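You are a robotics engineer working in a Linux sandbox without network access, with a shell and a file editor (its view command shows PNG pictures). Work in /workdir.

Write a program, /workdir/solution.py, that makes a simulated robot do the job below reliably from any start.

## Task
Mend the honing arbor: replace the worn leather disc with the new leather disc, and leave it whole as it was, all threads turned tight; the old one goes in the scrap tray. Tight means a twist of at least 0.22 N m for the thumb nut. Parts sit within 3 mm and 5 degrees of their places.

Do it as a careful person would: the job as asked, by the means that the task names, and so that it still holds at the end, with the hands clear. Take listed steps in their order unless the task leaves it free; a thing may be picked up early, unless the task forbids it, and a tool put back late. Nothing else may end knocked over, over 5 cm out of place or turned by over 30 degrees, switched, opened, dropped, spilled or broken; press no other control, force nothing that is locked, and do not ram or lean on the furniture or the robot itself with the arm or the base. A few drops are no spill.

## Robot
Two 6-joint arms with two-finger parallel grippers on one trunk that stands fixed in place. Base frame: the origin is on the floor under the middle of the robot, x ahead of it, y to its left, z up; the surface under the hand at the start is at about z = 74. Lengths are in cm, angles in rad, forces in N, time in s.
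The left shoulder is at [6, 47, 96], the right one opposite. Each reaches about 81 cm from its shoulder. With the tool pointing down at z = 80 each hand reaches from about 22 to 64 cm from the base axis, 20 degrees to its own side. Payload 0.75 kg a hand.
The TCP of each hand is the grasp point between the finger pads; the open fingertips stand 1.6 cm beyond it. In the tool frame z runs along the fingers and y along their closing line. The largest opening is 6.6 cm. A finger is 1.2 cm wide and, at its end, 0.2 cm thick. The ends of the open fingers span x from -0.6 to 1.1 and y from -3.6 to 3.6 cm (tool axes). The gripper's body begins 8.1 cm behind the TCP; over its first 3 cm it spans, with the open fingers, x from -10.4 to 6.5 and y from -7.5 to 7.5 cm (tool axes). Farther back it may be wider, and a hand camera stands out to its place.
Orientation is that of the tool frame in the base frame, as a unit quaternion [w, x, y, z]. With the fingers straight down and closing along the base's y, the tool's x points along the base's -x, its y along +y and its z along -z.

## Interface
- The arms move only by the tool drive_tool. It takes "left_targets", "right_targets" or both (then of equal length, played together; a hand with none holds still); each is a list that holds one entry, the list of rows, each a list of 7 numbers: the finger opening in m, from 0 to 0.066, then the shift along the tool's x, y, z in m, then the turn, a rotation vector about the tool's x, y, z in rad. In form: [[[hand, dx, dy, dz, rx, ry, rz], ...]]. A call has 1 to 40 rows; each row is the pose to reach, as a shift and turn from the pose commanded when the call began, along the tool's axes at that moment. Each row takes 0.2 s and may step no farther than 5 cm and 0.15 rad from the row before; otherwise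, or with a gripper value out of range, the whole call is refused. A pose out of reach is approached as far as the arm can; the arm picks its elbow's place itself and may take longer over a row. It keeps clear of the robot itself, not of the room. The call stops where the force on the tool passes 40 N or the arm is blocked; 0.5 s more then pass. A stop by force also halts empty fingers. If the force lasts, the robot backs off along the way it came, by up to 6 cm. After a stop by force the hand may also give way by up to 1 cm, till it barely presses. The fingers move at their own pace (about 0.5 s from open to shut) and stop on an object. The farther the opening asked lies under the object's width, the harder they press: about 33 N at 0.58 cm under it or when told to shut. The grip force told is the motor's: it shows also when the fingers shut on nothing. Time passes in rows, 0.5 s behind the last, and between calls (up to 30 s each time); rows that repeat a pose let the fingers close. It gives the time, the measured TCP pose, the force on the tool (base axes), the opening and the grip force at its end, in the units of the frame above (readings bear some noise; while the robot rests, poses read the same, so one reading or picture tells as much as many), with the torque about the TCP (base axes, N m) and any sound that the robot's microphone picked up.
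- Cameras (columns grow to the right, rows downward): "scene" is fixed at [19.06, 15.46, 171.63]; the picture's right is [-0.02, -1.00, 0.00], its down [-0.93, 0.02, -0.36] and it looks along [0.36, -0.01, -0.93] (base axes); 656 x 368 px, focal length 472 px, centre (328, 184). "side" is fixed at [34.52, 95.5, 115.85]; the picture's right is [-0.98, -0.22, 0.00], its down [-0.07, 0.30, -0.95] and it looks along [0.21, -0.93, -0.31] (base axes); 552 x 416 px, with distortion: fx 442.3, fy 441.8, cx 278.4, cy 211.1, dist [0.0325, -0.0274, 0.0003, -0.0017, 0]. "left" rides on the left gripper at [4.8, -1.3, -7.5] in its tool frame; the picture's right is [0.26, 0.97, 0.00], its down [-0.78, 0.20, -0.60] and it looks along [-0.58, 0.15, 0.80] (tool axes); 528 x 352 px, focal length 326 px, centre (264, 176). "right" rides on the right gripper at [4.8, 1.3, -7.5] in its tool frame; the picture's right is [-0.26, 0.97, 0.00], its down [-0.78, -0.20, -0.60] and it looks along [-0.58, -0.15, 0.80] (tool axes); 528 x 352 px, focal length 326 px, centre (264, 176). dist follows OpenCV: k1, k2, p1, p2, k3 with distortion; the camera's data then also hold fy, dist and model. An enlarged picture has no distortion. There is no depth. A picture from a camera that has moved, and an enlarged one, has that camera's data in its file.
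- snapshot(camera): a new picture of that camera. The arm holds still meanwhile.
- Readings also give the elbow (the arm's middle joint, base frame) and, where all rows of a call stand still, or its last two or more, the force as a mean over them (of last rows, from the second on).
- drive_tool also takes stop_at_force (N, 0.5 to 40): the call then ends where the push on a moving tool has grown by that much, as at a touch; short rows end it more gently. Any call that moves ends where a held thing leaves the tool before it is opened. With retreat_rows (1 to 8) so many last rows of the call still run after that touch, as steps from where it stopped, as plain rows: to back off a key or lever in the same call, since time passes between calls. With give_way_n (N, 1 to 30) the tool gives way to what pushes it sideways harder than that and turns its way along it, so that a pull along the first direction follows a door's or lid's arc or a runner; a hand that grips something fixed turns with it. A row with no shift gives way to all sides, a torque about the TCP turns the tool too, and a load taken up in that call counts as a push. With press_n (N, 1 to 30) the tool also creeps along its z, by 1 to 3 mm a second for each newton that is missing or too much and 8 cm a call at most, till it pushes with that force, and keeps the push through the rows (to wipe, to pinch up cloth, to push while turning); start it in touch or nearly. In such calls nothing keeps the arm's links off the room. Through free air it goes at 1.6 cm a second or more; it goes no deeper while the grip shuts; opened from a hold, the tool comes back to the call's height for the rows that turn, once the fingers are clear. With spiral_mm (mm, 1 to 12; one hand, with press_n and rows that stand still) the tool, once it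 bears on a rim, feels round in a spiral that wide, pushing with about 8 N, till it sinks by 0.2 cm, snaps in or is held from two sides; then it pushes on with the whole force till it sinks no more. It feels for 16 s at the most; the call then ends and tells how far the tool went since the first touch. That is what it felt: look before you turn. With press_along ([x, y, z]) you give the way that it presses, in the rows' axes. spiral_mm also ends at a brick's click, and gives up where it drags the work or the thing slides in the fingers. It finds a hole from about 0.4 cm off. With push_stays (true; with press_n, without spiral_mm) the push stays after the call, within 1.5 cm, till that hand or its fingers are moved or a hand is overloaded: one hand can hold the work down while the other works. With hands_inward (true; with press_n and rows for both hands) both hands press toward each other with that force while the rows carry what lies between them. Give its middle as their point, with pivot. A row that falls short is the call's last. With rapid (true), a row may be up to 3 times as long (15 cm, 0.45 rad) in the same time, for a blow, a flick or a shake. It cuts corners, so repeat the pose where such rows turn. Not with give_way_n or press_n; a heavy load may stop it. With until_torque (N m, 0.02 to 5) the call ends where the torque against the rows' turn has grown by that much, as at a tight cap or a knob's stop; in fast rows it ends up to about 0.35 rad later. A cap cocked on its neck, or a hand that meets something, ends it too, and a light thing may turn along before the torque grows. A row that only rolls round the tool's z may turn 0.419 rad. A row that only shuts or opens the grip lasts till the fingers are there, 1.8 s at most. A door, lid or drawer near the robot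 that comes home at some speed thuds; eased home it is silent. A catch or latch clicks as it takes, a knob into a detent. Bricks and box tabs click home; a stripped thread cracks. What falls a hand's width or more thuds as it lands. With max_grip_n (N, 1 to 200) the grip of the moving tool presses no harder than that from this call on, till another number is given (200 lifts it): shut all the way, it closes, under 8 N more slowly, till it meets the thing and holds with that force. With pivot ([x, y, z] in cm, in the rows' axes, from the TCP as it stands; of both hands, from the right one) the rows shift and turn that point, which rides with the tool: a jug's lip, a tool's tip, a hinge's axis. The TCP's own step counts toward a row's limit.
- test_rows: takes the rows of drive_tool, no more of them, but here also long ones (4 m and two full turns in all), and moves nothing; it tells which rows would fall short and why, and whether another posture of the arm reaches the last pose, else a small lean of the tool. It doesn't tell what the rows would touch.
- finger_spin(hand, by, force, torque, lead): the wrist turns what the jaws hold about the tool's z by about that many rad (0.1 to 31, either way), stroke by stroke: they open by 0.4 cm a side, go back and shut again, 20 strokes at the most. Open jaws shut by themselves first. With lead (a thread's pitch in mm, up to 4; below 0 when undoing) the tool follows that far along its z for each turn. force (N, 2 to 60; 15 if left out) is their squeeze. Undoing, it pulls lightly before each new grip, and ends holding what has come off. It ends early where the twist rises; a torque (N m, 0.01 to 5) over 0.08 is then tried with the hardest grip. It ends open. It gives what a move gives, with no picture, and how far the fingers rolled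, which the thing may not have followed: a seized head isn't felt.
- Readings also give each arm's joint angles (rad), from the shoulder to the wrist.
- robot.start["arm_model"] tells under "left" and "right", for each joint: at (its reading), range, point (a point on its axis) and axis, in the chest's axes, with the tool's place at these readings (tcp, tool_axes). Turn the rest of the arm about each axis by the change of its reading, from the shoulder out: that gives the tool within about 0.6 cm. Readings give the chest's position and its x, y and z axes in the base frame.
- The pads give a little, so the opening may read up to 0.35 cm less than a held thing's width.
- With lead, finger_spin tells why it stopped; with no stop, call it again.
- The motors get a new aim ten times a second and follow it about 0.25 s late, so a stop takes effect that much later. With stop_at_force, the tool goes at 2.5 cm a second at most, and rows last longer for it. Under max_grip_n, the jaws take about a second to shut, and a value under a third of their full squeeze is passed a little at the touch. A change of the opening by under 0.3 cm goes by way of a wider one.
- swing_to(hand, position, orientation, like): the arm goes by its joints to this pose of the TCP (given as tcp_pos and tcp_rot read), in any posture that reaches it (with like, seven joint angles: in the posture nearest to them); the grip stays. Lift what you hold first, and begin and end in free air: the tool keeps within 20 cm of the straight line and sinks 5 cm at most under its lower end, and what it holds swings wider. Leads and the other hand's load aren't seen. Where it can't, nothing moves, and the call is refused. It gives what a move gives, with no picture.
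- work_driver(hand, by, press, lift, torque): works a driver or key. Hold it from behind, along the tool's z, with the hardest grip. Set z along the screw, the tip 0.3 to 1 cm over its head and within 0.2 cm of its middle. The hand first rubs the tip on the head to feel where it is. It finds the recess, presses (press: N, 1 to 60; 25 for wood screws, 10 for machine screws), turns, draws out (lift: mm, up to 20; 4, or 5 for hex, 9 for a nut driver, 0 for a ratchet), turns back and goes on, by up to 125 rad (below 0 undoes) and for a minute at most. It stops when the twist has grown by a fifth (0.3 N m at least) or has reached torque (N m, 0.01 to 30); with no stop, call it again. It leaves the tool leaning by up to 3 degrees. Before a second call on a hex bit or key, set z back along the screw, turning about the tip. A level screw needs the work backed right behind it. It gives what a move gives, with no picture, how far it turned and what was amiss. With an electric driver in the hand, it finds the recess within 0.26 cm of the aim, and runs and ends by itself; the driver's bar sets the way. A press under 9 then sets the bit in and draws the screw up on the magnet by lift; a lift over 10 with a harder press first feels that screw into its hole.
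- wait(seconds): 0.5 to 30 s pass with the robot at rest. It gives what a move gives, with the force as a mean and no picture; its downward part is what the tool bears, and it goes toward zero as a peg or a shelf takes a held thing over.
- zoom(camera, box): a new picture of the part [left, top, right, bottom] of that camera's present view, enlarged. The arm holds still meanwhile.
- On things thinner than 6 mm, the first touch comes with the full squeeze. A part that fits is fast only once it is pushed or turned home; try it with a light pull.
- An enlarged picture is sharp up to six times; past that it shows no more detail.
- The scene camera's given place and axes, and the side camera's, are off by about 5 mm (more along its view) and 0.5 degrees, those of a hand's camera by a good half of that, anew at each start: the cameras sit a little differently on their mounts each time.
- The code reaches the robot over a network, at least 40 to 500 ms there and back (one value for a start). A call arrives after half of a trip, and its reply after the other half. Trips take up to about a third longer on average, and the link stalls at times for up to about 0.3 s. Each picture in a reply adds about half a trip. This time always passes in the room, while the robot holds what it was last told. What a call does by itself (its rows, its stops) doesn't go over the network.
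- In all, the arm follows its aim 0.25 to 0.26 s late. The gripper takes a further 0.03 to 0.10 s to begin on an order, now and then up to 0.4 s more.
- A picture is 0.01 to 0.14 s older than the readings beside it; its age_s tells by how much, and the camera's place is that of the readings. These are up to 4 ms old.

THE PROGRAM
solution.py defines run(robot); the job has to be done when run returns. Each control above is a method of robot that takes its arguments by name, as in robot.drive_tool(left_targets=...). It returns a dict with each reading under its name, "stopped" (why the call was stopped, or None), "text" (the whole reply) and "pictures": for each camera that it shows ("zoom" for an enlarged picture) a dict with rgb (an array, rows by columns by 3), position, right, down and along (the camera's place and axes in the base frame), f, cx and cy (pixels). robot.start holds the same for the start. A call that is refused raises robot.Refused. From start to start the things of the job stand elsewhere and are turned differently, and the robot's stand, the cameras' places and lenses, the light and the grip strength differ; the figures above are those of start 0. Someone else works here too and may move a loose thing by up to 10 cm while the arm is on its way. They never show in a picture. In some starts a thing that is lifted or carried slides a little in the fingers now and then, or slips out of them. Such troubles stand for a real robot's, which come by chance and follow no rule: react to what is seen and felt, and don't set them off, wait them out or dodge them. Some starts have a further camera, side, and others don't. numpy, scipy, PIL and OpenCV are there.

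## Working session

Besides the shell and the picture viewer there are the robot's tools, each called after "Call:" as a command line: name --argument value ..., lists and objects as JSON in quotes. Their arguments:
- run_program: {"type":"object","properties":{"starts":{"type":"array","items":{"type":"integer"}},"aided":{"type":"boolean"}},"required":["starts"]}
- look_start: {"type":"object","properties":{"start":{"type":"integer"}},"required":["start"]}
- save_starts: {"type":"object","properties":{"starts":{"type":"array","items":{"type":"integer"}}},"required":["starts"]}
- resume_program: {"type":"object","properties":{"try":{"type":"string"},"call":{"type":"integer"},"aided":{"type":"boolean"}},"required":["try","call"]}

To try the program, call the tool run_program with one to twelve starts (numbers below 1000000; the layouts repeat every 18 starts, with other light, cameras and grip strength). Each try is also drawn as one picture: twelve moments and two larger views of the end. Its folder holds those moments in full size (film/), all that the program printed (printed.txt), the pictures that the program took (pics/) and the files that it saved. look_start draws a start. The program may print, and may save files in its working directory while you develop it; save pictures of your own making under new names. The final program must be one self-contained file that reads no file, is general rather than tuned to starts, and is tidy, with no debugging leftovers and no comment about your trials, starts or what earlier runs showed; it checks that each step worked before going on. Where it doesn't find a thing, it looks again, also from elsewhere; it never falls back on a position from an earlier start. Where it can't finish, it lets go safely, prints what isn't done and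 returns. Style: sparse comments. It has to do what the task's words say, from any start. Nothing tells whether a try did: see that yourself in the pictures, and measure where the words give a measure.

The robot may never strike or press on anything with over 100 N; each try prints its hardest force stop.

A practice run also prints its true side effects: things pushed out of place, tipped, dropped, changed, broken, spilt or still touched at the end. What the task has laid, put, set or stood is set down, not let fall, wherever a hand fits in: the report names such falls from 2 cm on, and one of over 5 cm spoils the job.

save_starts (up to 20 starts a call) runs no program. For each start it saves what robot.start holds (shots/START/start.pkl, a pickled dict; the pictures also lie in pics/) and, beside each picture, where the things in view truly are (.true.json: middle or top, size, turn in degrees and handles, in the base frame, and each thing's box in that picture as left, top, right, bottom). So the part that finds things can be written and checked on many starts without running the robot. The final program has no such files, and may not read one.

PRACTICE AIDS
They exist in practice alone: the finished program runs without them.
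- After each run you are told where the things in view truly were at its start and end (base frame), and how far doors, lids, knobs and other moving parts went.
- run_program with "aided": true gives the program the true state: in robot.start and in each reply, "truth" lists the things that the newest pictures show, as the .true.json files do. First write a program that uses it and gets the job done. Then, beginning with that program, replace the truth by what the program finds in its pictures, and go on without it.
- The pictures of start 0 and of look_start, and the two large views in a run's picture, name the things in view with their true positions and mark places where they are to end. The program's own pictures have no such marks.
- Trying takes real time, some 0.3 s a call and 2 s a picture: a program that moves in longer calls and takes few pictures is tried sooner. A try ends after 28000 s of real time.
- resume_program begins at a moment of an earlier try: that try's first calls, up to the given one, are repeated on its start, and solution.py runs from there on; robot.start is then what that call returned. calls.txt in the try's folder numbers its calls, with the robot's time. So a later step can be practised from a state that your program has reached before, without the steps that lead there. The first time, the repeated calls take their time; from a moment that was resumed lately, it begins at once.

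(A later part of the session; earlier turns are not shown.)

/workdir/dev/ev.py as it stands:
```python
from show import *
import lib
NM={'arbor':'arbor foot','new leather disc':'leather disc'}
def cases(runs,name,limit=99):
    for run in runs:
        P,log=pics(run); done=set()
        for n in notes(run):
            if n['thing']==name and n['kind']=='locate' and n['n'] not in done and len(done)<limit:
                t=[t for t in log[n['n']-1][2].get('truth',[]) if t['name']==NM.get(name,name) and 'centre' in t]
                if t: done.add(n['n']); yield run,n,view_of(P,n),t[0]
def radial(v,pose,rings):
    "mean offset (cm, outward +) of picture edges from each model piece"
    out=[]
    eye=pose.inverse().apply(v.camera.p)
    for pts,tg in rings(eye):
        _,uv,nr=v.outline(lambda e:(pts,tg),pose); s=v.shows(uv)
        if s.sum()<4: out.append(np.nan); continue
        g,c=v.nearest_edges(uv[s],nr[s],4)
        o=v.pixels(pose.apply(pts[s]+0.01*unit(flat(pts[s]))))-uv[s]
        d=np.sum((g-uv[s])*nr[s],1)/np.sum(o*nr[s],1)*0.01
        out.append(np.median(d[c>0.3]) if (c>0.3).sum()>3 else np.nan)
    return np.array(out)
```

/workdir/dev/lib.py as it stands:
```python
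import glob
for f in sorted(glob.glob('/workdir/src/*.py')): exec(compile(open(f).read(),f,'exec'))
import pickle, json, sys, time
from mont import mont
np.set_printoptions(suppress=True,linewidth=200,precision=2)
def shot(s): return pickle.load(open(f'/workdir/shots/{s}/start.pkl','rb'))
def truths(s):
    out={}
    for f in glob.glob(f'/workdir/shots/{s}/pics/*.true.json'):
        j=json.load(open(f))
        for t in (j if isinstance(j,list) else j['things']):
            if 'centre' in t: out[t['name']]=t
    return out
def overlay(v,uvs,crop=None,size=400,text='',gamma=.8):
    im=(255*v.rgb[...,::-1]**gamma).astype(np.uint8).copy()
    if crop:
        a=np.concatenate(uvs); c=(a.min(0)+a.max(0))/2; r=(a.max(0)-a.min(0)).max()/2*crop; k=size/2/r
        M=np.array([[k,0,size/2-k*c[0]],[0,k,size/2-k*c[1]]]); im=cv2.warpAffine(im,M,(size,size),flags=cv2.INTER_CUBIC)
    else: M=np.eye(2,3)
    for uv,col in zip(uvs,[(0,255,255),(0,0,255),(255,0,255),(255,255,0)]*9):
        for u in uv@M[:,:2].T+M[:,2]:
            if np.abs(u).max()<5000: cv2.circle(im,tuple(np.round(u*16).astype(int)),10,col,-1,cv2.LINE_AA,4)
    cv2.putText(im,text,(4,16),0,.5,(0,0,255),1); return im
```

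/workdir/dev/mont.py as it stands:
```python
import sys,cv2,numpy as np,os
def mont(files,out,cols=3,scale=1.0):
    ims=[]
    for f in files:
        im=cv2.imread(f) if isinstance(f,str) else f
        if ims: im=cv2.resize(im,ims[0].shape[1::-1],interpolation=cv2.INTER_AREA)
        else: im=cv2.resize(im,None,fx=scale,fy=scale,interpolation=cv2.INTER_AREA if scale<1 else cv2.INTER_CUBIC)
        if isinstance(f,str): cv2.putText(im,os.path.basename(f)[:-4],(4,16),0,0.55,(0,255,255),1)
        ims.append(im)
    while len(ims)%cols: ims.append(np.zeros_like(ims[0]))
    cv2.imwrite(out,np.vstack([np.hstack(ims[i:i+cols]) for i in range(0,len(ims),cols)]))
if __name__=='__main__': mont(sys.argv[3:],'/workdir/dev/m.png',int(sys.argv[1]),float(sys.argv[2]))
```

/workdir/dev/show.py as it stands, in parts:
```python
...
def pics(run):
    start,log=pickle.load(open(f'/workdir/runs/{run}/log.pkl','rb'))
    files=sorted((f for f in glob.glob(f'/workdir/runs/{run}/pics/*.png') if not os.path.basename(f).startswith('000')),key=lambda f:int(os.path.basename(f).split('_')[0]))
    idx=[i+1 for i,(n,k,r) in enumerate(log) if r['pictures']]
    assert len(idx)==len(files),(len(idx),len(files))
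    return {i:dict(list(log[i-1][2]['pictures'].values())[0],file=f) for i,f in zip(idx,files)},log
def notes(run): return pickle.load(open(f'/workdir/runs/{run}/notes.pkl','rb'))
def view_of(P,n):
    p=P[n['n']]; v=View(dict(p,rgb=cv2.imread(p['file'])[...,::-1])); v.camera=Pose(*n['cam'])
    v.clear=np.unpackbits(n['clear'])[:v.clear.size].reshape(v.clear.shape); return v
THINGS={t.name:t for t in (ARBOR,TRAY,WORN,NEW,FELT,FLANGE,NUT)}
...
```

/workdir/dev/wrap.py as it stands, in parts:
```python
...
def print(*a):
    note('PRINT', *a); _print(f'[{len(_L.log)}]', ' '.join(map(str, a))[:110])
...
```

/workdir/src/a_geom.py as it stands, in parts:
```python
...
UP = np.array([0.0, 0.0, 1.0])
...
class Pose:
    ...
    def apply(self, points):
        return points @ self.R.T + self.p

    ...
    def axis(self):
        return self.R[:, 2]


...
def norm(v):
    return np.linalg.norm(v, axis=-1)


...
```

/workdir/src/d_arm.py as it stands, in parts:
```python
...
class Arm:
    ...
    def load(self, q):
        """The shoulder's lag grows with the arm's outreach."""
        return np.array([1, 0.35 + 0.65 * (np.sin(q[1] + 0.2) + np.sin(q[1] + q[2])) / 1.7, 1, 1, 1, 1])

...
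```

```bash
cd /workdir; cat > nt <<'E'
#!/bin/bash
# nt RUN lo hi [exclude-regex]
awk -F'[][ ]' -v lo=$2 -v hi=$3 '$2>=lo && $2<=hi' /workdir/runs/$1/notes.txt | grep -v -E "${4:-^\$}" | sed 's/mid \[[^]]*\] //; s/ lags.*//; s/ leather disc//; s/locate/loc/; s/thumb //; s/scrap //; s/ disc//' | cut -c1-${5:-140}
E
chmod +x nt; for s in 1 2 7 8 9 10 11 16; do echo -n "$s: "; grep -E "== (survey|take_off|put_on|tighten|scrap)" runs/013_start$s/notes.txt | sed -E 's/\[([0-9]+) ([0-9]+)s\] == (...)[a-z_]* ?(.{0,3}).*/\3\4@\1:\2/' | tr '\n' ' '; echo; done; ./nt 013_start9 112 240 "nudge|trim|search|grasp|loc new" 150 | head -70
```

```text
1: sur@0:0 takthu@16:20 takfla@62:142 takfel@77:170 takwor@93:200 putnew@107:229 putfel@132:277 putfla@148:306 putthu@171:348 tig@197:394 scr@244:501 
2: sur@0:0 takthu@16:18 takfla@57:123 takfel@72:150 takwor@87:177 putnew@101:203 putfel@126:246 putfel@130:253 putfla@152:288 putthu@174:323 tig@200:364 scr@239:454 
7: sur@0:0 takthu@16:20 takfla@69:158 takfel@86:190 takwor@103:222 putnew@117:250 putfel@195:388 putfla@213:421 putthu@261:502 tig@312:587 scr@357:690 
8: sur@0:0 takthu@16:19 takfla@55:121 takfel@69:147 takwor@83:174 putnew@98:203 putfel@122:244 putfla@170:322 putthu@195:364 tig@222:408 scr@263:504 scr@315:608 scr@363:707 scr@406:792 
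9: sur@0:0 takthu@16:19 takfla@66:141 takfel@81:168 takwor@99:200 putnew@114:228 putnew@125:250 putnew@238:436 putnew@313:552 putfel@470:792 
10: sur@0:0 takthu@16:19 takfla@61:137 takfel@76:165 takwor@95:201 putnew@110:230 putfel@145:287 putfla@171:332 putthu@193:370 tig@229:430 scr@274:535 scr@328:640 
11: sur@0:0 takthu@16:21 takfla@63:140 takfel@77:168 takwor@91:196 putnew@105:225 putfel@127:270 putfel@155:311 putfla@192:373 putthu@215:416 tig@252:480 scr@297:588 scr@311:616 
16: sur@0:0 takthu@16:18 takfla@56:117 takfel@71:143 takwor@88:173 putnew@102:198 putfel@123:237 putfla@152:280 putthu@172:312 tig@200:356 scr@242:447 
[112 225s] grip 6.600 6.600
[113 228s] move l [30.8 2.5 81.6] err [-0.09 0.02 -0.3 ] lean 7
[114 228s] loc worn [32.29 0.33 74.53] tilt [0.2 -0. ] s 1.00 | true [32.3, 0.3, 75.0] y-80 t0
[114 228s] == put_on new
[114 228s] == withdraw right
[114 228s] == pick_up left new
[115 234s] move l [45.5 37.8 81.1] err [0.08 0.05 0.33] lean 4
[116 234s] loc new [47.65 35.97 74.99] tilt [0.8 -0.5] s 1.00 | true [47.5, 35.6, 75.9] y117 t0
[117 238s] move l [45.1 36.6 82.2] err [0.08 -0.05 0.22] lean 4
[118 238s] loc new [47.49 35.97 75.03] tilt [0.6 -0.4] s 0.99 | true [47.5, 35.6, 75.9] y117 t0
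[119 242s] move l [47.7 35.9 77.4] err [-0.15 0. 0.2 ] lean 4
[123 246s] loc new [47.54 35.72 75.06] tilt [0.5 -1.1] s 0.97 | true [47.5, 35.6, 75.9] y117 t0
[124 248s] grip 0.000 5.330
[125 250s] STOP drive_tool stopped in row 7 (left hand): the held thing left the tool; the commanded pose is now the measured one
[125 250s] PRINT Trouble: the left arm stopped in row 7 (left hand): the held thing left the tool; the commanded pose is now the measured one
[125 250s] == put_on new
[125 250s] == withdraw right
[125 250s] == pick_up left new
[126 252s] grip 6.600 6.540
[127 256s] move l [45.9 37.7 81.2] err [0.47 -0.01 0.92] lean 5
[128 256s] loc new [47.48 35.99 75.03] tilt [1. -0.3] s 1.00 | true [47.4, 35.7, 75.9] y115 t0
[129 261s] move l [44.9 36.7 82.2] err [0.34 -0.09 0.76] lean 5
[130 261s] loc new [47.35 36.07 75.03] tilt [0.6 -0.5] s 1.00 | true [47.4, 35.7, 75.9] y115 t0
[131 265s] move l [47.5 36. 77.4] err [0.24 -0.12 0.83] lean 5
[136 272s] loc new [47.42 35.83 75.05] tilt [0.5 -1.1] s 0.96 | true [47.4, 35.7, 75.9] y115 t0
[137 274s] grip 0.000 5.300
[138 276s] move l [47.7 36. 80.5] err [0.44 -0.11 0.66] lean 5
[139 276s] loc new [47.96 35.87 78.73] tilt [-0.6 -0.6] s 0.98 | true [47.9, 35.8, 79.6] y116 t1
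[140 281s] move l [41.6 -1.2 94. ] err [0.39 0.04 -0.36] lean 6
[141 281s] loc new [41.89 -1.02 91.16] tilt [-2.2 0.1] s 1.00 | true [42.0, -1.0, 91.6] y86 t3
[141 281s] loc arbor [46.56 4.84 74.74] tilt [0.3 -0.6] s 0.76 | true [47.3, 4.5, 81.5] y-61 t0
[141 281s] == thread_on
[142 284s] move l [47.2 4.4 92.6] err [0.25 0.07 0.2 ] lean 5
[151 298s] loc new [47.13 4.59 90.16] tilt [-0.2 -0.4] s 0.98 | true [47.3, 4.6, 90.7] y86 t1
[151 298s] hover [0.09 0.06 0.67] [0.38 0.01 2.45] tilt [-4.6 -0.8] s 0.98 | true [47.3, 4.6, 90.7] y86 t1 [47.3, 4.5, 81.5] y-61 t0
[152 300s] dip [0.1 0.11 -0.08]
[153 302s] dip [0.13 0.09 -0.09]
[163 316s] loc new [47.08 4.57 89.88] tilt [-0. -0.4] s 0.99 | true [47.2, 4.6, 90.4] y86 t1
[163 316s] hover [0.08 0.11 0.35] [0.37 0.01 2.45] tilt [-4.5 -0.8] s 0.99 | true [47.2, 4.6, 90.4] y86 t1 [47.3, 4.5, 81.5] y-61 t0
[164 318s] dip [0.1 0.19 -0.05]
[165 320s] dip [0.12 0.13 -0.12]
[175 335s] loc new [46.82 4.75 89.65] tilt [1. -0.8] s 1.00 | true [47.0, 4.8, 90.2] y86 t1
[175 335s] hover [-0.12 0.2 0.15] [0.37 0. 2.45] tilt [-4.5 -0.7] s 1.00 | true [47.0, 4.8, 90.2] y86 t1 [47.3, 4.5, 81.5] y-61 t0
[176 337s] dip [-0.15 0.28 -0.03]
[177 339s] dip [-0.11 0.26 -0.1 ]
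[187 354s] loc new [46.98 4.54 89.68] tilt [0.6 -0.3] s 1.00 | true [47.1, 4.6, 90.2] y86 t0
[187 354s] hover [0.02 0.06 0.21] [0.37 0. 2.45] tilt [-4.5 -0.7] s 1.00 | true [47.1, 4.6, 90.2] y86 t0 [47.3, 4.5, 81.5] y-61 t0
[188 356s] dip [0.02 0.25 -0.1 ]
[189 358s] dip [0.03 0.24 -0.1 ]
[199 372s] loc new [46.79 4.64 90.25] tilt [0.9 -0.3] s 1.00 | true [47.0, 4.7, 90.8] y86 t0
[199 372s] hover [-0.07 0.2 0.71] [0.37 0. 2.45] tilt [-4.5 -0.6] s 1.00 | true [47.0, 4.7, 90.8] y86 t0 [47.3, 4.5, 81.5] y-61 t0
[200 374s] dip [-0.12 0.29 -0.1 ]
[201 376s] dip [-0.1 0.28 -0.11]
[211 390s] loc new [46.99 4.48 90.23] tilt [0.4 0.1] s 1.00 | true [47.2, 4.6, 90.8] y86 t0
[211 390s] hover [0.05 0.09 0.72] [0.37 0. 2.45] tilt [-4.4 -0.6] s 1.00 | true [47.2, 4.6, 90.8] y86 t0 [47.3, 4.5, 81.5] y-61 t0
[212 393s] dip [0.04 0.19 -0.06]
[213 395s] dip [0.16 0.11 -0.29]
[223 409s] loc new [46.85 4.68 90.12] tilt [0.8 -0.5] s 1.00 | true [47.0, 4.7, 90.6] y86 t0
[223 409s] hover [0. 0.15 0.6 ] [0.37 0. 2.44] tilt [-4.4 -0.6] s 1.00 | true [47.0, 4.7, 90.6] y86 t0 [47.3, 4.5, 81.5] y-61 t0
[224 411s] dip [-0.01 0.27 -0.1 ]
[225 413s] dip [-0. 0.26 -0.1 ]
[235 428s] loc new [46.94 4.54 90.36] tilt [0.3 0.4] s 1.00 | true [47.1, 4.6, 90.9] y86 t1
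[235 428s] hover [0.07 0.09 0.85] [0.37 -0. 2.45] tilt [-4.4 -0.6] s 1.00 | true [47.1, 4.6, 90.9] y86 t1 [47.3, 4.5, 81.5] y-61 t0
[236 431s] dip [0.14 0.08 0.03]
[237 433s] dip [0.21 0.06 -0.66]
[238 436s] move l [47.3 4.4 85.4] err [0.3 -0.37 1.59] lean 5
[238 436s] seat 1.288
[238 436s] PRINT Trouble: the new sticks on the spindle
[238 436s] == put_on new
[239 439s] move l [41.5 -1.2 94.1] err [0.34 -0.03 -0.71] lean 6
```

```bash
cd /workdir && ./nt 013_start2 126 140 "nudge|trim|withdraw|grasp"; echo; ./nt 013_start11 127 165 "withdraw|grasp"; echo; ./nt 013_start11 297 320 "withdraw|grasp|nudge"
```

```text
[126 246s] loc arbor [44.3 21.45 74.23] tilt [-0. -0.5] s 0.95 | true [44.7, 21.6, 81.5] y-89 t0
[126 246s] loc new [44.29 21.37 82.82] tilt [0.1 -0.4] s 0.94 | true [44.6, 21.7, 83.6] y31 t0
[126 246s] == put_on felt
[126 246s] == pick_up left felt
[127 250s] move l [37.6 37.1 81.4] err [0.05 0.05 0.28] lean 0
[128 250s] loc felt [39.59 36.47 74.12] tilt [0.7 -0.6] s 0.99 | true [39.7, 36.6, 74.9] y-73 t0
[129 253s] move l [39.9 36.4 76.4] err [0.08 0.04 0.17] lean 0
[130 253s] loc felt None | true [44.9, 35.1, 74.9] y-83 t0
[130 253s] PRINT Trouble: the felt is not between the fingers
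[130 253s] == put_on felt
[130 253s] == pick_up left felt
[131 255s] move l [37.5 37.1 81.4] err [0.26 -0.06 0.26] lean 0
[132 255s] loc felt None | true [44.9, 35.1, 74.9] y-83 t0
[133 255s] search felt [44.75 35.02 74.07] tilt [-0.4 -0.3] s 1.00 | true [44.9, 35.1, 74.9] y-83 t0
[134 260s] move l [43.1 36.6 81.3] err [0.06 -0.09 0.16] lean 1
[135 260s] loc felt [44.75 34.97 74.14] tilt [0.7 -0.1] s 1.00 | true [44.9, 35.1, 74.9] y-83 t0
[136 263s] move l [44.9 34.8 76.4] err [-0.05 -0.04 0.02] lean 0
[137 263s] loc felt [44.83 34.92 74.08] tilt [0.5 -0.1] s 0.97 | true [44.9, 35.1, 74.9] y-83 t0
[138 265s] grip 0.000 4.670
[139 267s] move l [45. 34.8 79.4] err [0.04 0.03 -0.01] lean 0
[140 267s] loc felt [44.85 34.89 77.11] tilt [0.6 0.3] s 0.97 | true [44.9, 35.1, 77.9] y-84 t0

[127 270s] loc arbor [56.41 19.07 74.15] tilt [0.2 -0.4] s 0.98 | true [57.1, 18.8, 81.5] y-53 t0
[127 270s] loc new [56.44 19. 82.74] tilt [0.3 -0.4] s 0.92 | true [57.1, 18.8, 83.6] y36 t0
[127 270s] == put_on felt
[127 270s] == pick_up left felt
[128 275s] move l [28.7 33.2 81.3] err [0.03 0.05 0.09] lean 2
[129 275s] loc felt None | true [24.2, 29.0, 74.9] y-64 t0
[130 275s] search felt None | true [24.2, 29.0, 74.9] y-64 t0
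[131 275s] search felt [23.02 29.33 73.92] tilt [-2.9 -14.5] s 0.89 | true [24.2, 29.0, 74.9] y-64 t0
[132 280s] move l [21. 29.2 81.2] err [-0.01 0.01 4.17] lean 14
[133 280s] loc felt [23.97 29.31 74.12] tilt [-0.6 -1. ] s 0.95 | true [24.2, 29.0, 74.9] y-64 t0
[135 282s] move l [22.2 31. 81.3] err [-0.6 -0.68 1.87] lean 6
[136 282s] loc felt [24.1 29.24 74.13] tilt [-0.3 -0.4] s 0.98 | true [24.2, 29.0, 74.9] y-64 t0
[138 285s] move l [24.2 29.1 76.4] err [-2.31 1.07 6.62] lean 6
[140 288s] move l [24.2 28.9 76.4] err [-1.14 0.62 3.68] lean 6
[142 290s] move l [24.2 28.9 76.4] err [-0.97 0.54 3.55] lean 6
[144 292s] move l [24.2 28.9 76.4] err [-0.75 0.4 3.35] lean 6
[146 294s] move l [24.2 28.9 76.4] err [-0.58 0.3 3.23] lean 6
[148 296s] move l [24.2 28.9 76.4] err [-0.44 0.17 3.22] lean 6
[149 301s] nudge [131. -49.2 -126. ] got [-3.5 -1.6 -5. -7.2 -5.1]
[150 304s] nudge [87.6 0. 0. ] got [4.1 -33.5 -0.4 -5.6 -4.2]
[152 307s] move l [24.1 29. 76.4] err [0.35 -0.43 2.66] lean 6
[152 307s] trim [0.35 -0.42 2.66]
[153 307s] loc felt [24.07 29. 74.1 ] tilt [-0.5 -0.3] s 0.98 | true [24.2, 29.0, 74.9] y-64 t0
[154 309s] grip 0.000 0.000
[155 311s] grip 6.600 6.600
[155 311s] PRINT Trouble: the fingers missed the felt
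[155 311s] == put_on felt
[155 311s] == pick_up left felt
[157 315s] move l [22.4 30.9 81.3] err [0.09 0.09 0.45] lean 2
[158 315s] loc felt [24.26 29.22 74.13] tilt [-0.3 -0.8] s 1.00 | true [24.2, 29.0, 74.9] y-64 t0
[160 319s] move l [24.4 29.1 76.4] err [-0.08 0.03 -0.12] lean 2
[160 319s] trim [-0.09 0.03 -0.12]
[161 319s] loc felt [24.24 29.04 74.11] tilt [-0.6 -0.7] s 1.00 | true [24.2, 29.0, 74.9] y-64 t0
[162 321s] grip 0.000 4.530
[163 323s] move l [24.4 29. 79.3] err [0.25 -0.17 0.08] lean 2
[164 323s] loc felt None | true [24.7, 28.9, 78.1] y-64 t1
[164 323s] loc felt None | true [24.7, 28.9, 78.1] y-64 t1
[165 328s] move l [53.4 11.7 93.6] err [0.03 0.02 -1.45] lean 3

[297 588s] loc arbor [56.37 19.29 74.17] tilt [0.3 -0.5] s 0.87 | true [57.1, 19.0, 81.5] y-51 t0
[297 588s] loc nut [56.42 19.14 87.7 ] tilt [-0.4 -1. ] s 0.95 | true [57.1, 19.0, 88.4] y78 t0
[297 588s] loc nut [56.36 19.11 87.78] tilt [0.1 -1. ] s 0.99 | true [57.1, 19.0, 88.4] y78 t0
[297 588s] loc nut None | true [57.1, 19.0, 88.4] y78 t0
[297 588s] == scrap
[297 588s] == pick_up left worn
[298 593s] move l [28.9 4.1 80.7] err [0.47 -0.7 1.06] lean 16
[299 593s] loc worn [30.79 0.65 74.1 ] tilt [0.6 0.1] s 1.00 | true [30.7, 0.5, 75.0] y-85 t0
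[300 597s] move l [30.8 0.8 76.5] err [0.68 -0.46 0.95] lean 16
[301 599s] move l [30.7 0.8 76.5] err [0.78 -0.61 0.93] lean 17
[302 601s] move l [30.7 0.8 76.5] err [0.71 -0.64 0.97] lean 18
[303 603s] move l [30.6 0.8 76.5] err [0.84 -0.62 1.05] lean 20
[304 605s] move l [30.6 0.8 76.5] err [0.75 -0.58 0.8 ] lean 21
[305 607s] move l [30.5 0.8 76.5] err [0.73 -0.64 0.95] lean 22
[306 609s] move l [30.5 0.8 76.5] err [0.86 -0.63 0.89] lean 23
[307 611s] move l [30.5 0.8 76.5] err [0.82 -0.63 1. ] lean 25
[308 613s] move l [30.4 0.8 76.5] err [0.76 -0.56 0.91] lean 26
[308 613s] trim [0.8 -0.56 0.92]
[309 613s] loc worn [30.89 0.66 74.04] tilt [0.4 0.9] s 0.99 | true [31.0, 0.6, 75.0] y-83 t0
[310 615s] grip 0.000 0.020
[311 616s] grip 6.600 6.590
[311 616s] PRINT Trouble: the fingers missed the worn
[311 616s] == scrap
[311 616s] == pick_up left worn
[312 621s] move l [29. 4.1 80.7] err [0.54 -0.65 1.04] lean 17
[313 621s] loc worn [32.81 2.23 74.08] tilt [0.5 0.1] s 1.00 | true [32.8, 1.9, 75.0] y-94 t0
[314 623s] move l [30.8 5.6 80.7] err [0.51 -0.48 0.58] lean 16
[315 623s] loc worn [32.97 2.12 74.09] tilt [0.6 0.1] s 1.00 | true [32.8, 1.9, 75.0] y-94 t0
[316 627s] move l [32.9 2.2 76.5] err [0.71 -0.55 1.49] lean 17
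[317 629s] move l [32.9 2.3 76.5] err [0.73 -0.99 1.42] lean 19
[318 631s] move l [32.8 2.3 76.5] err [0.81 -0.99 1.48] lean 21
[319 634s] move l [32.8 2.3 76.5] err [0.73 -0.49 0.87] lean 22
[320 636s] move l [32.7 2.3 76.5] err [0.73 -0.42 0.68] lean 23
```

```bash
cd /workdir/dev && cat > t25.py <<'E'
from lib import *
for run in sorted(glob.glob('/workdir/runs/013*')):
  start,log=pickle.load(open(f'{run}/log.pkl','rb'))
  for i,(n,k,r) in enumerate(log):
    l=[l for l in r['text'].split('\n') if 'out of reach' in l]
    if l or (n=='swing_to' and i>5): 
        s=l[0].split()[0] if l else k['hand']
        print(run[-2:],i+1,n,r[s+'_tcp_pos'],r[s+'_joint angles'],l and l[0][62:190],len(k.get(s+'_targets',[[]])[0]))
print(start['arm_model']['left']['range'])
E
python3 t25.py; python3 show.py 013_start11 128 172 felt 2.2
```

```text
11 132 drive_tool [20.94, 29.24, 85.4] [1.009, -0.051, 0.0, 2.412, -0.202, 0.922, 0.333] 11 (row 11: the arm would meet the robot's body; short by 0.7 cm and 0.0 rad) 17
11 134 swing_to [20.93, 29.32, 85.33] [1.009, -0.049, 0.0, 2.414, -0.202, 0.92, 0.335] [] 0
11 135 drive_tool [21.61, 30.31, 83.18] [0.885, -0.056, 0.0, 2.512, -0.113, 0.712, 0.175] 2 (row 2: the arm would meet the robot's body; short by 0.8 cm and 0.035 rad) 8
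11 137 swing_to [21.6, 30.34, 83.16] [0.881, -0.056, 0.0, 2.513, -0.108, 0.71, 0.168] [] 0
11 138 drive_tool [21.93, 30.15, 83.02] [0.871, -0.051, 0.0, 2.513, -0.105, 0.689, 0.154] 1 (row 1: the arm would meet the robot's body; short by 0.4 cm and 0.0 rad) 13
11 139 swing_to [21.95, 30.16, 83.01] [0.869, -0.051, 0.0, 2.513, -0.105, 0.689, 0.154] [] 0
11 140 drive_tool [23.05, 29.52, 80.06] [0.852, 0.086, 0.0, 2.494, -0.124, 0.571, 0.166] 7 (row 7: the arm would meet the robot's body; short by 0.9 cm and 0.0 rad) 15
11 141 swing_to [23.07, 29.53, 80.06] [0.852, 0.087, 0.0, 2.494, -0.126, 0.572, 0.168] [] 0
11 142 drive_tool [23.23, 29.44, 79.93] [0.852, 0.091, 0.0, 2.492, -0.131, 0.56, 0.169] 1 (row 1: the arm would meet the robot's body; short by 0.3 cm and 0.0 rad) 10
11 143 swing_to [23.26, 29.42, 79.94] [0.852, 0.093, 0.0, 2.492, -0.131, 0.56, 0.169] [] 0
11 144 drive_tool [23.43, 29.3, 79.73] [0.848, 0.101, 0.0, 2.491, -0.134, 0.545, 0.171] 2 (row 2: the arm would meet the robot's body; short by 0.7 cm and 0.0 rad) 10
11 145 swing_to [23.48, 29.31, 79.73] [0.846, 0.103, 0.0, 2.491, -0.134, 0.545, 0.171] [] 0
11 146 drive_tool [23.6, 29.21, 79.61] [0.846, 0.108, 0.0, 2.491, -0.138, 0.534, 0.173] 1 (row 1: the arm would meet the robot's body; short by 0.3 cm and 0.0 rad) 9
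11 147 swing_to [23.63, 29.2, 79.61] [0.846, 0.108, 0.0, 2.489, -0.138, 0.534, 0.175] [] 0
11 148 drive_tool [23.73, 29.09, 79.61] [0.846, 0.108, 0.0, 2.489, -0.141, 0.527, 0.176] 1 (row 1: the arm would meet the robot's body; short by 0.6 cm and 0.017 rad) 9
11 151 swing_to [24.48, 28.4, 80.63] [0.846, 0.073, 0.0, 2.482, -0.154, 0.52, 0.182] [] 0
11 152 drive_tool [24.44, 28.56, 79.06] [0.843, 0.127, 0.0, 2.496, -0.175, 0.452, 0.199] 4 (row 4: the arm would meet the robot's body; short by 0.7 cm and 0.0 rad) 11
11 156 swing_to [24.42, 28.68, 79.02] [0.843, 0.127, 0.0, 2.498, -0.178, 0.452, 0.204] [] 0
11 157 drive_tool [22.44, 31.03, 81.77] [0.745, -0.045, 0.0, 2.574, 0.056, 0.56, -0.079] 11 (row 11: the arm would meet the robot's body; short by 0.4 cm and 0.0 rad) 14
11 159 swing_to [22.42, 31.05, 81.75] [0.745, -0.045, 0.0, 2.574, 0.052, 0.56, -0.079] [] 0
[[-3.05433, 3.05433], [-1.81514, 1.22173], [0.0, 0.0], [0.03491, 3.10669], [-3.05433, 3.05433], [-1.8326, 2.19911], [-3.05433, 3.05433]]
9
```

View /workdir/dev/m.png

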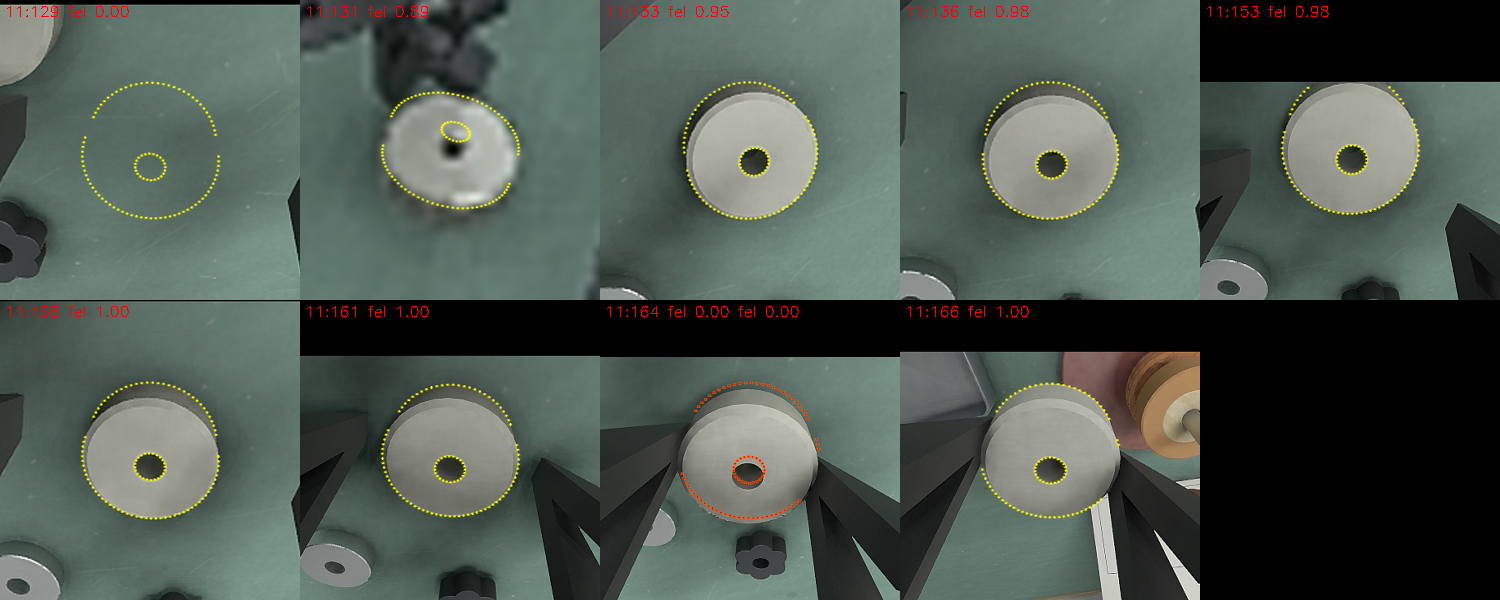

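```bash
cd /workdir && cat > dev/dips.py <<'E'
import re,sys,glob,numpy as np
np.set_printoptions(suppress=True,precision=2)
vec=lambda s:np.array([float(x) for x in re.findall(r'-?\d+\.?\d*',s)])
for run in sorted(glob.glob(f'/workdir/runs/{sys.argv[1]}*')):
    o='';
    for l in open(run+'/notes.txt'):
        if '== put_on' in l: o+=f"\n{run.split('start')[1]} {l.split('put_on ')[1][:4]}{l.split(']')[0]}]:"
        elif '== park' in l and o: o+=' PARK'
        elif '] hover' in l: last=l; o+=' h'
        elif '] dip' in l:
            d=vec(l.split('dip')[1])
            if last:
                a=vec(last.split('hover')[1].split(']')[0]); o+=f"({a[0]:.2f},{a[1]:.2f})"
                if 'true [' in last:
                    t=re.findall(r'\[[^]]*\]',last.split('true')[1]); e=vec(t[0])-vec(t[1])-a+d; o+=f"T({e[0]:.2f},{e[1]:.2f})"
                o+=f"d({d[0]:.2f},{d[1]:.2f})"; last=None
            o+=f" {d[2]:.2f}"
        elif '== tighten' in l: break
    print(o.replace('0.','.'),end='')
E
python3 dev/dips.py 013 | grep -v "^9" | cut -c1-420
```

```text
1 new [107 229s]: h(.03,-.00)T(-.16,.00)d(-.03,.00) -.16 -1.11
1 felt[132 277s]: h(.02,-.02)T(-.07,.01)d(-.05,-.01) -.53
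1 flan[148 306s]: h(.08,-.03)T(-.12,.02)d(.06,-.01) -.54
1 thum[171 348s]: h(.05,-.02)T(.35,.47)d(-.00,.05) .21 .22 h(.07,-.07)T(-.04,-.03)d(-.07,.00) -.38
10 new [110 230s]: h(.05,-.06)T(-.27,.05)d(-.02,-.01) -.34 -.32 h(.04,-.05)T(-.22,.21)d(-.08,.06) -.31 -.29 h(.08,-.03)T(-.04,.06)d(.04,.03) -.47
10 felt[145 287s]: h(.08,-.07)T(-.11,.13)d(-.03,-.04) -.28 -.67
10 flan[171 332s]: h(.04,-.04)T(-.20,.19)d(-.06,.05) .06 -1.02
10 thum[193 370s]: h(.14,-.11)T(.46,.34)d(.10,-.07) .07 .06 h(.06,-.04)T(-.05,.00)d(.01,-.04) -.14 -.56
11 new [105 225s]: h(.07,-.01)T(-.10,.09)d(-.03,-.02) -.59
11 felt[127 270s]:
11 felt[155 311s]: h(.07,-.04)T(.22,.05)d(.19,-.09) .06 .06 h(.02,-.02)T(-.13,.08)d(-.01,-.04) -.74
11 flan[192 373s]: h(.08,-.04)T(-.09,.10)d(-.01,-.04) -.64
11 thum[215 416s]: h(.06,-.04)T(.42,.58)d(.08,-.06) .20 .19 h(.09,-.02)T(.17,.10)d(.06,-.02) .03 .00 h(.15,.03)T(.10,-.01)d(.05,-.08) -.03 -.56
16 new [102 198s]: h(.06,-.08)T(-.06,.15)d(-.00,-.03) -.55
16 felt[123 237s]: h h h(.08,-.07)T(-.04,.06)d(.04,-.01) -.51
16 flan[152 280s]: h(.10,-.03)T(-.15,.10)d(.05,-.03) -.58
16 thum[172 312s]: h(.10,-.06)T(.40,.46)d(.00,.00) .06 .05 h(.07,-.06)T(-.02,.05)d(-.05,-.01) -.55
2 new [101 203s]: h(.03,-.02)T(-.17,.03)d(.06,.01) -.20 -.64
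2 felt[126 246s]:
2 felt[130 253s]: h(.04,-.04)T(-.07,.07)d(-.03,-.07) -.64
2 flan[152 288s]: h(.04,-.07)T(-.05,.18)d(-.01,.01) -.63
2 thum[174 323s]: h(.07,-.07)T(.37,.49)d(.04,-.08) .07 .03 h(.06,-.01)T(-.05,-.03)d(-.09,-.04) -.57
7 new [117 250s]: PARK h(.17,-.00)T(.30,.20)d(.17,.00) .34 .34 h(.07,-.06)T(.22,.09)d(.09,-.07) .34 .33 h(.01,-.10)T(.06,.26)d(-.03,-.04) .35 .34 h(.05,.02)T(.14,.45)d(-.01,.07) .35 .35 h(.02,-.04)T(.06,.06)d(-.02,.02) -.46
7 felt[195 388s]: h(.06,-.08)T(-.09,.10)d(.07,.02) -.50
7 flan[213 421s]: h(.02,-.03)T(-.47,.16)d(-.05,.03) -.27 -.27 h(.09,-.04)T(-.36,.12)d(-.07,-.02) -.28 -.28 h(.02,-.03)T(-.36,.26)d(-.04,.03) -.25 -.26 h(.03,-.08)T(-.58,-.16)d(-.05,-.04) -.25 -.24 h(.07,-.07)T(-.19,.17)d(-.02,.00) -.32 -.75
7 thum[261 502s]: h(.03,-.07)T(.60,.40)d(.03,-.07) .42 .41 h(.04,-.06)T(.18,.04)d(.02,-.02) -.00 -.00 h(.08,-.03)T(.25,.19)d(.03,-.04) .04 .04 h(.01,-.09)T(-.09,.06)d(-.08,-.03) -.43
8 new [98 203s]: h(.01,-.06)T(-.27,-.07)d(-.06,-.03) -.19 -.20 h(.04,-.07)T(-.05,.09)d(-.01,.02) -.51
8 felt[122 244s]: h(.07,-.07)T(-.31,-.06)d(-.04,-.03) -.12 -.13 h(-.01,-.09)T(-.08,.12)d(.01,.03) -.15 -.16 h(.06,-.01)T(-.09,-.04)d(-.03,.05) -.21 -.79
8 flan[170 322s]: h(.05,-.04)T(-.10,.00)d(.05,-.04) -.45 -.76
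8 thum[195 364s]: h(.06,-.04)T(.36,.38)d(.02,-.06) .13 .11 h(.04,.00)T(-.08,-.04)d(-.04,-.04) -.50
```

```bash
cd /workdir && cat > dev/errs.py <<'E'
from ev import *
for run in sys.argv[1:]:
    P,log=pics(run); print(run); last=None
    for n in notes(run):
        if n['kind']!='locate' or not n['ok']: continue
        T={t['name']:t for t in log[n['n']-1][2].get('truth',[]) if 'centre' in t}
        t=T.get(NM.get(n['thing'],n['thing'])); p=Pose(n['p'],n['R'])
        if not t or 'arbor foot' not in T: continue
        q=log[n['n']-2][2].get('left_joint angles',[0]*7)
        if n['thing']=='arbor':
            if n['guess'][2]>2: continue
            tag='above' if n['guess'][2]==.7 else 'side'; e=p.apply(UP*14.9)-UP*7.4-t['centre']
        elif norm((np.array(t['centre'])-T['arbor foot']['centre'])[:2])<1 and norm(n['cam'][0]-n['p'])<12.5 and last!=n['thing']:
            tag='  '+n['thing'][:5]; e=p.apply(UP*THINGS[n['thing']].height/2)-t['centre']
        else: continue
        last=n['thing']
        print(n['n'],tag,len(n['stack']),e,np.round(np.degrees(p.axis[:2]),1),round(n['score'],2),'lean',round(np.degrees(np.pi-q[1]-q[3]-q[5])),round(np.degrees(q[4])))
E
cd dev; python3 errs.py 013_start7 013_start8 | sed 's/  */ /g; s/0\././g' | paste - - - | column -t -s$'\t'
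```

```text
bash: column: command not found
```

```bash
cd /workdir/dev; python3 errs.py 013_start7 013_start8 | sed 's/  */ /g; s/\b0\././g'
```

```text
013_start7
18 side 4 [-.1 .86 .14] [ . -.6] .9 lean -2 3
20 above 4 [-.1 .72 .21] [ .3 -.2] .95 lean -2 3
63 thumb 3 [-.12 .85 .3 ] [-2.1 2.9] .99 lean 0 3
71 side 3 [-.04 1. .11] [ .3 -.6] .91 lean -2 3
73 above 3 [-.07 .78 .17] [ .5 -.3] .92 lean -2 3
80 flang 2 [.06 .68 .09] [ 1.3 -.7] .86 lean -2 3
88 side 2 [-.11 .96 .18] [ .3 -.6] .92 lean -2 3
90 above 2 [-.09 .81 .2 ] [ .3 -.3] .95 lean -2 3
97 felt 1 [-.04 .7 .24] [ .2 -.8] .98 lean -2 3
105 side 1 [-.17 .96 .13] [-.1 -.6] .89 lean -2 3
107 above 1 [-.18 .81 .18] [ .1 -.2] .94 lean -2 3
111 worn 0 [. .74 .23] [.4 .1] .96 lean -2 3
141 side 0 [ .21 1.04 -.18] [ .4 -.7] .95 lean -2 3
151 new l 0 [.03 .74 .13] [-.4 -.1] .98 lean -1 3
195 side 1 [-.09 .97 .06] [-. -.6] .91 lean -2 3
204 side 1 [-.18 .95 .11] [-.6 -.9] .9 lean -2 2
208 felt 1 [-.05 .75 .18] [-.1 -. ] .98 lean -2 4
213 side 2 [-.2 .97 .26] [ .1 -.6] .84 lean -2 3
222 side 2 [-.3 .93 .34] [-.3 -.7] .83 lean -2 3
228 flang 2 [.09 .66 .09] [-.1 .1] .92 lean -1 3
261 side 3 [-.15 1. .15] [ .1 -.5] .86 lean -2 3
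270 side 3 [ .12 1.04 -.11] [ .3 -.6] .85 lean -2 3
276 thumb 3 [-.11 .8 .22] [-1.3 -.8] .97 lean -2 1
312 side 4 [-.04 .94 .16] [ .4 -.6] .71 lean -2 3
314 above 4 [-.04 .77 .16] [ .5 -.4] .7 lean -2 3
357 side 4 [-.18 .94 .19] [ .1 -.6] .92 lean -1 3
013_start8
18 side 4 [-.36 -.05 .29] [-. -.7] .94 lean 1 4
20 above 4 [-.34 .03 .31] [ .3 -.3] .97 lean 1 4
49 thumb 3 [-.26 .06 .36] [-3. 2.5] .9 lean 3 4
57 side 3 [-.31 -.04 .29] [ .1 -.7] .91 lean 2 4
59 above 3 [-.33 .02 .28] [ .4 -.3] .91 lean 1 4
63 flang 2 [-.27 . .27] [ .1 -1.1] 1.0 lean 1 4
71 side 2 [-.34 -.07 .37] [ .2 -.7] .99 lean 1 4
73 above 2 [-.33 . .36] [ .5 -.3] .99 lean 1 4
77 felt 1 [-.27 -.06 .31] [ .2 -.7] .97 lean 1 4
85 side 1 [-.39 -.06 .3 ] [-.1 -.7] .92 lean 1 4
87 above 1 [-.38 .02 .29] [ .2 -.3] .96 lean 1 4
92 worn 0 [-.25 -.02 .26] [ .4 -.4] 1.0 lean 2 4
109 side 0 [-.44 -.13 .5 ] [ .2 -.7] .83 lean 1 4
112 new l 0 [-.21 .01 .22] [-.2 .2] .99 lean 1 5
122 side 1 [-.38 -.07 .29] [ .1 -.6] .98 lean 2 4
131 side 1 [-.47 -.13 .51] [ .2 -1. ] 1.0 lean 1 4
140 felt 1 [-.19 .01 .32] [-.5 .3] .96 lean 2 5
170 side 2 [-.37 -.07 .34] [ .1 -.7] .98 lean 1 4
179 side 2 [-.35 -.04 .33] [ .1 -.7] .99 lean 1 4
189 flang 2 [-.21 .02 .25] [-.1 .2] 1.0 lean 2 6
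195 side 3 [-.35 -.06 .3 ] [ . -.6] .92 lean 1 4
204 side 3 [-.33 -.06 .27] [ . -.7] .91 lean 1 4
210 thumb 3 [-.31 -.02 .38] [. .2] .95 lean 1 5
222 side 4 [-.4 -.07 .35] [-. -.7] .72 lean 1 4
224 above 4 [-.38 .01 .34] [ .4 -.3] .69 lean 1 4
263 side 4 [-.4 -.11 .38] [-. -.8] .94 lean 2 4
```

```bash
cd /workdir; for s in 1 2 7 8 10 11 16; do grep -E "locate scrap" runs/013_start$s/notes.txt | head -4 | sed 's/mid \[[^]]*\] //; s/locate scrap tray//' | cut -c1-110| sed "s/^/$s /"; done; cd dev; python3 - <<'E'
from show import *
ims=[]
for s in (1,2,7,8,10,16):
    run=f'013_start{s}'; P,_=pics(run)
    for n in [n for n in notes(run) if n['thing']=='scrap tray' and n['kind']=='locate'][:2]:
        ims.append(overlay(view_of(P,n),[n['uv']],None,300,f"{s}:{n['n']} {n['score']*n['ok']:.2f}"))
mont(ims,'m.png',4,.7)
E
```

```text
1 [256 525s]  [49.48 -14.26 74.61] tilt [-1.7 -0.9] s 0.86 | true [49.9, -13.3, 75.7] y-95 t0
1 [264 542s]  [49.31 -14.23 73.59] tilt [1. 1.9] s 1.00 | true [49.9, -13.3, 75.7] y-95 t0
2 [251 476s]  [55.09 -3.34 73.19] tilt [-0.6 1.2] s 0.90 | true [55.1, -3.4, 75.7] y-121 t0
2 [259 490s]  [54.89 -3.33 73.48] tilt [0.1 0.7] s 1.00 | true [55.1, -3.4, 75.7] y-121 t0
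7 [370 716s]  [48.34 -16.87 70.85] tilt [1.3 -1.1] s 0.93 | true [49.1, -13.6, 75.7] y-88 t0
7 [378 731s]  [48.98 -14.34 73.79] tilt [1.5 -0.6] s 1.00 | true [49.1, -13.6, 75.7] y-88 t0
8 [275 526s]  [48.29 -10.95 75.74] tilt [-0.9 -1.5] s 0.68 | true [50.9, -12.1, 75.7] y-87 t0
8 [281 538s]  [50.09 -11.28 74.46] tilt [0.1 0.2] s 0.80 | true [50.9, -12.1, 75.7] y-87 t0
8 [289 553s]  None | true [50.9, -12.1, 75.7] y-87 t0
8 [295 565s]  None | true [50.9, -12.1, 75.7] y-87 t0
10 [288 561s]  [55.07 -14.33 73.1 ] tilt [-0.8 -0.8] s 0.82 | true [55.5, -13.5, 75.7] y-95 t0
10 [296 576s]  None | true [55.5, -13.5, 75.7] y-95 t0
10 [300 582s]  [53.95 -14.92 73.61] tilt [0.4 0. ] s 0.70 | true [55.5, -13.5, 75.7] y-95 t0
10 [304 590s]  None | true [55.5, -13.5, 75.7] y-95 t0
11 [330 652s]  [48.83 -1.41 73.78] tilt [0.8 -0.8] s 1.00 | true [49.2, -2.5, 75.7] y-92 t0
11 [338 669s]  [49.44 -2.08 73.52] tilt [0.6 -0.2] s 1.00 | true [49.2, -2.5, 75.7] y-92 t0
16 [253 469s]  [51.29 -13.02 73.8 ] tilt [0.5 0.2] s 0.82 | true [50.9, -13.6, 75.7] y-90 t0
16 [261 483s]  None | true [50.9, -13.6, 75.7] y-90 t0
16 [265 488s]  None | true [50.9, -13.6, 75.7] y-90 t0
16 [269 495s]  None | true [50.9, -13.6, 75.7] y-90 t0
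```

View /workdir/dev/m.png

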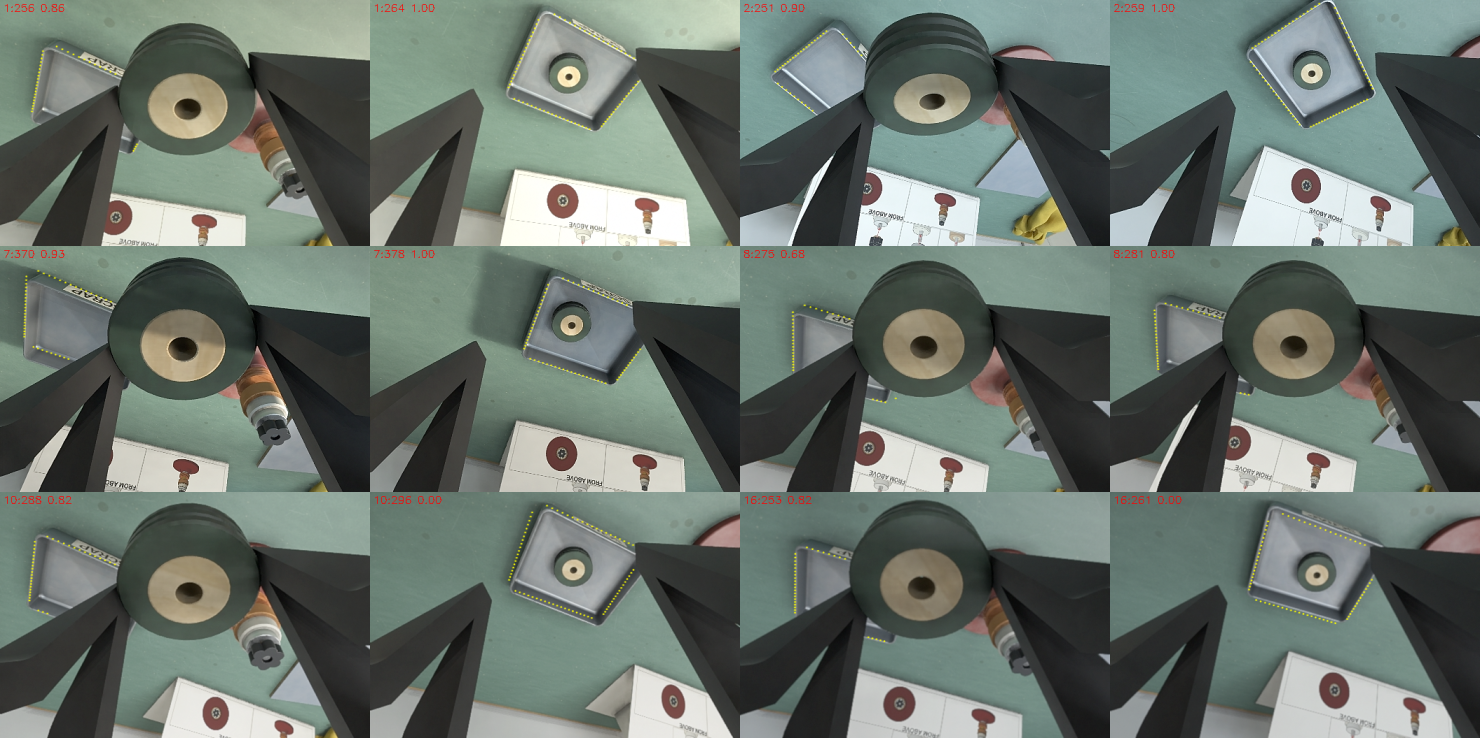

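```bash
cd /workdir; for s in 1 2 7 8 10 11 16; do echo -n "$s: "; grep -E "stroke|final" runs/013_start$s/notes.txt | sed -E 's/.*stroke ([-0-9.]+) ([-0-9.]+) ([0-9.]+).*/S\1,\2/; s/.*final ([-0-9.]+) ([-0-9.]+) [0-9.]+ \| true \[[^]]*\] (y[-0-9]+) t[0-9]+ \[[^]]*\] (y[-0-9]+).*/\2\3\4/' | sed -E 's/([0-9]\.[0-9][0-9])[0-9]/\1/g; s/\b0\././g' | tr '\n' ' '; echo; done; for s in 1 10; do grep "locate arbor" runs/013_start$s/notes.txt | sed -E 's/ locate.*true//' | tr '\n' ' ' | cut -c1-700; echo; done
```

```text
1: S34.77,.00 S28.99,.00 S23.20,.06 S17.42,.02 S11.63,.06 S5.85,.00 S0.06,.05 S-1.28,-.11 .20y-15y-65 .23y-18y-65 .28y-20y-65 .27y-23y-65 .33y-25y-65 .33y-27y-65 .44y-29y-65 
2: S34.82,.03 S29.03,.07 S23.24,.06 S17.46,.08 S11.67,.05 S5.88,.03 S0.09,.13 S-.23,-.19 .24y49y-89 .24y47y-89 .28y45y-89 .33y43y-89 .33y41y-89 .43y39y-89 
7: S34.84,.05 S29.06,.01 S23.28,.01 S17.50,.04 S11.71,.05 S5.93,.00 S0.15,.10 S-.12,-.19 .21y12y-88 .24y10y-88 .31y7y-88 .33y5y-88 .33y3y-88 .35y1y-88 .41y-1y-88 
8: S34.86,.06 S29.06,.02 S23.28,.01 S17.50,.06 S11.71,.00 S5.92,.03 S0.13,.06 S-.96,-.12 .21y4y-90 .21y1y-90 .25y-1y-90 .32y-4y-90 .35y-7y-90 .32y-9y-90 .45y-11y-90 
10: S34.81,.06 S29.02,.05 S23.24,.02 S17.45,.05 S11.67,.00 S5.87,.04 S0.09,.05 S-.38,-.14 .20y92y-40 .22y90y-40 .31y87y-40 .31y84y-40 .32y82y-40 .37y80y-40 .42y78y-40 
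11: S34.81,.05 S29.03,.01 S23.24,.02 S17.47,.04 S11.67,.04 S5.88,.05 S0.10,.13 S-.08,-.19 .18y90y-51 .26y88y-51 .30y85y-51 .30y83y-51 .30y81y-51 .42y78y-51 
16: S34.84,.07 S29.05,.06 S23.26,-.00 S17.48,.00 S11.69,-.02 S5.90,.03 S0.11,.03 S-1.17,-.09 .21y44y-60 .22y41y-60 .18y39y-60 .26y36y-60 .30y34y-60 .32y31y-60 .37y29y-60 .45y27y-60 
[7 8s] [43.4, 12.3, 81.5] y-61 t0 [9 11s] [43.4, 12.3, 81.5] y-61 t0 [18 32s] [43.4, 12.3, 81.5] y-61 t0 [20 36s] [43.4, 12.3, 81.5] y-61 t0 [64 146s] [43.4, 12.3, 81.5] y-61 t0 [66 149s] [43.4, 12.3, 81.5] y-61 t0 [79 174s] [43.4, 12.3, 81.5] y-61 t0 [81 177s] [43.4, 12.3, 81.5] y-61 t0 [95 204s] [43.4, 12.3, 81.5] y-61 t0 [97 207s] [43.4, 12.3, 81.5] y-61 t0 [116 248s] [43.4, 12.3, 81.5] y-61 t0 [132 277s] [43.4, 12.3, 81.5] y-61 t0 [141 293s] [43.4, 12.3, 81.5] y-61 t0 [148 306s] [43.4, 12.3, 81.5] y-61 t0 [158 325s] [43.4, 12.3, 81.5] y-61 t0 [171 348s] [43.4, 12.3, 81.5] y-61 t0 [180 365s] [43.4, 12.3, 81.5] y-61 t0 [197 394s] [43.4, 12.3, 81.5] y-61 t0 [199 397s] [43.4, 12.3, 81.5] y-6

[7 8s] [46.8, 7.4, 81.5] y-43 t0 [9 10s] [46.8, 7.4, 81.5] y-43 t0 [18 32s] [46.8, 7.4, 81.5] y-43 t0 [20 34s] [46.8, 7.4, 81.5] y-43 t0 [63 142s] [46.7, 7.3, 81.5] y-44 t0 [65 144s] [46.7, 7.3, 81.5] y-44 t0 [78 169s] [46.7, 7.3, 81.5] y-44 t0 [80 172s] [46.7, 7.3, 81.5] y-44 t0 [97 205s] [46.7, 7.3, 81.5] y-44 t0 [99 208s] [46.7, 7.3, 81.5] y-44 t0 [122 250s] [46.7, 7.3, 81.5] y-44 t0 [145 287s] [46.7, 7.3, 81.5] y-44 t0 [155 305s] [46.7, 7.3, 81.5] y-44 t0 [171 332s] [46.7, 7.3, 81.5] y-44 t0 [181 349s] [46.7, 7.3, 81.5] y-44 t0 [193 370s] [46.7, 7.3, 81.5] y-44 t0 [204 389s] [46.7, 7.3, 81.5] y-44 t0 [229 430s] [46.7, 7.3, 81.5] y-44 t0 [231 432s] [46.7, 7.3, 81.5] y-44 t0 [274 535s] [46
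```

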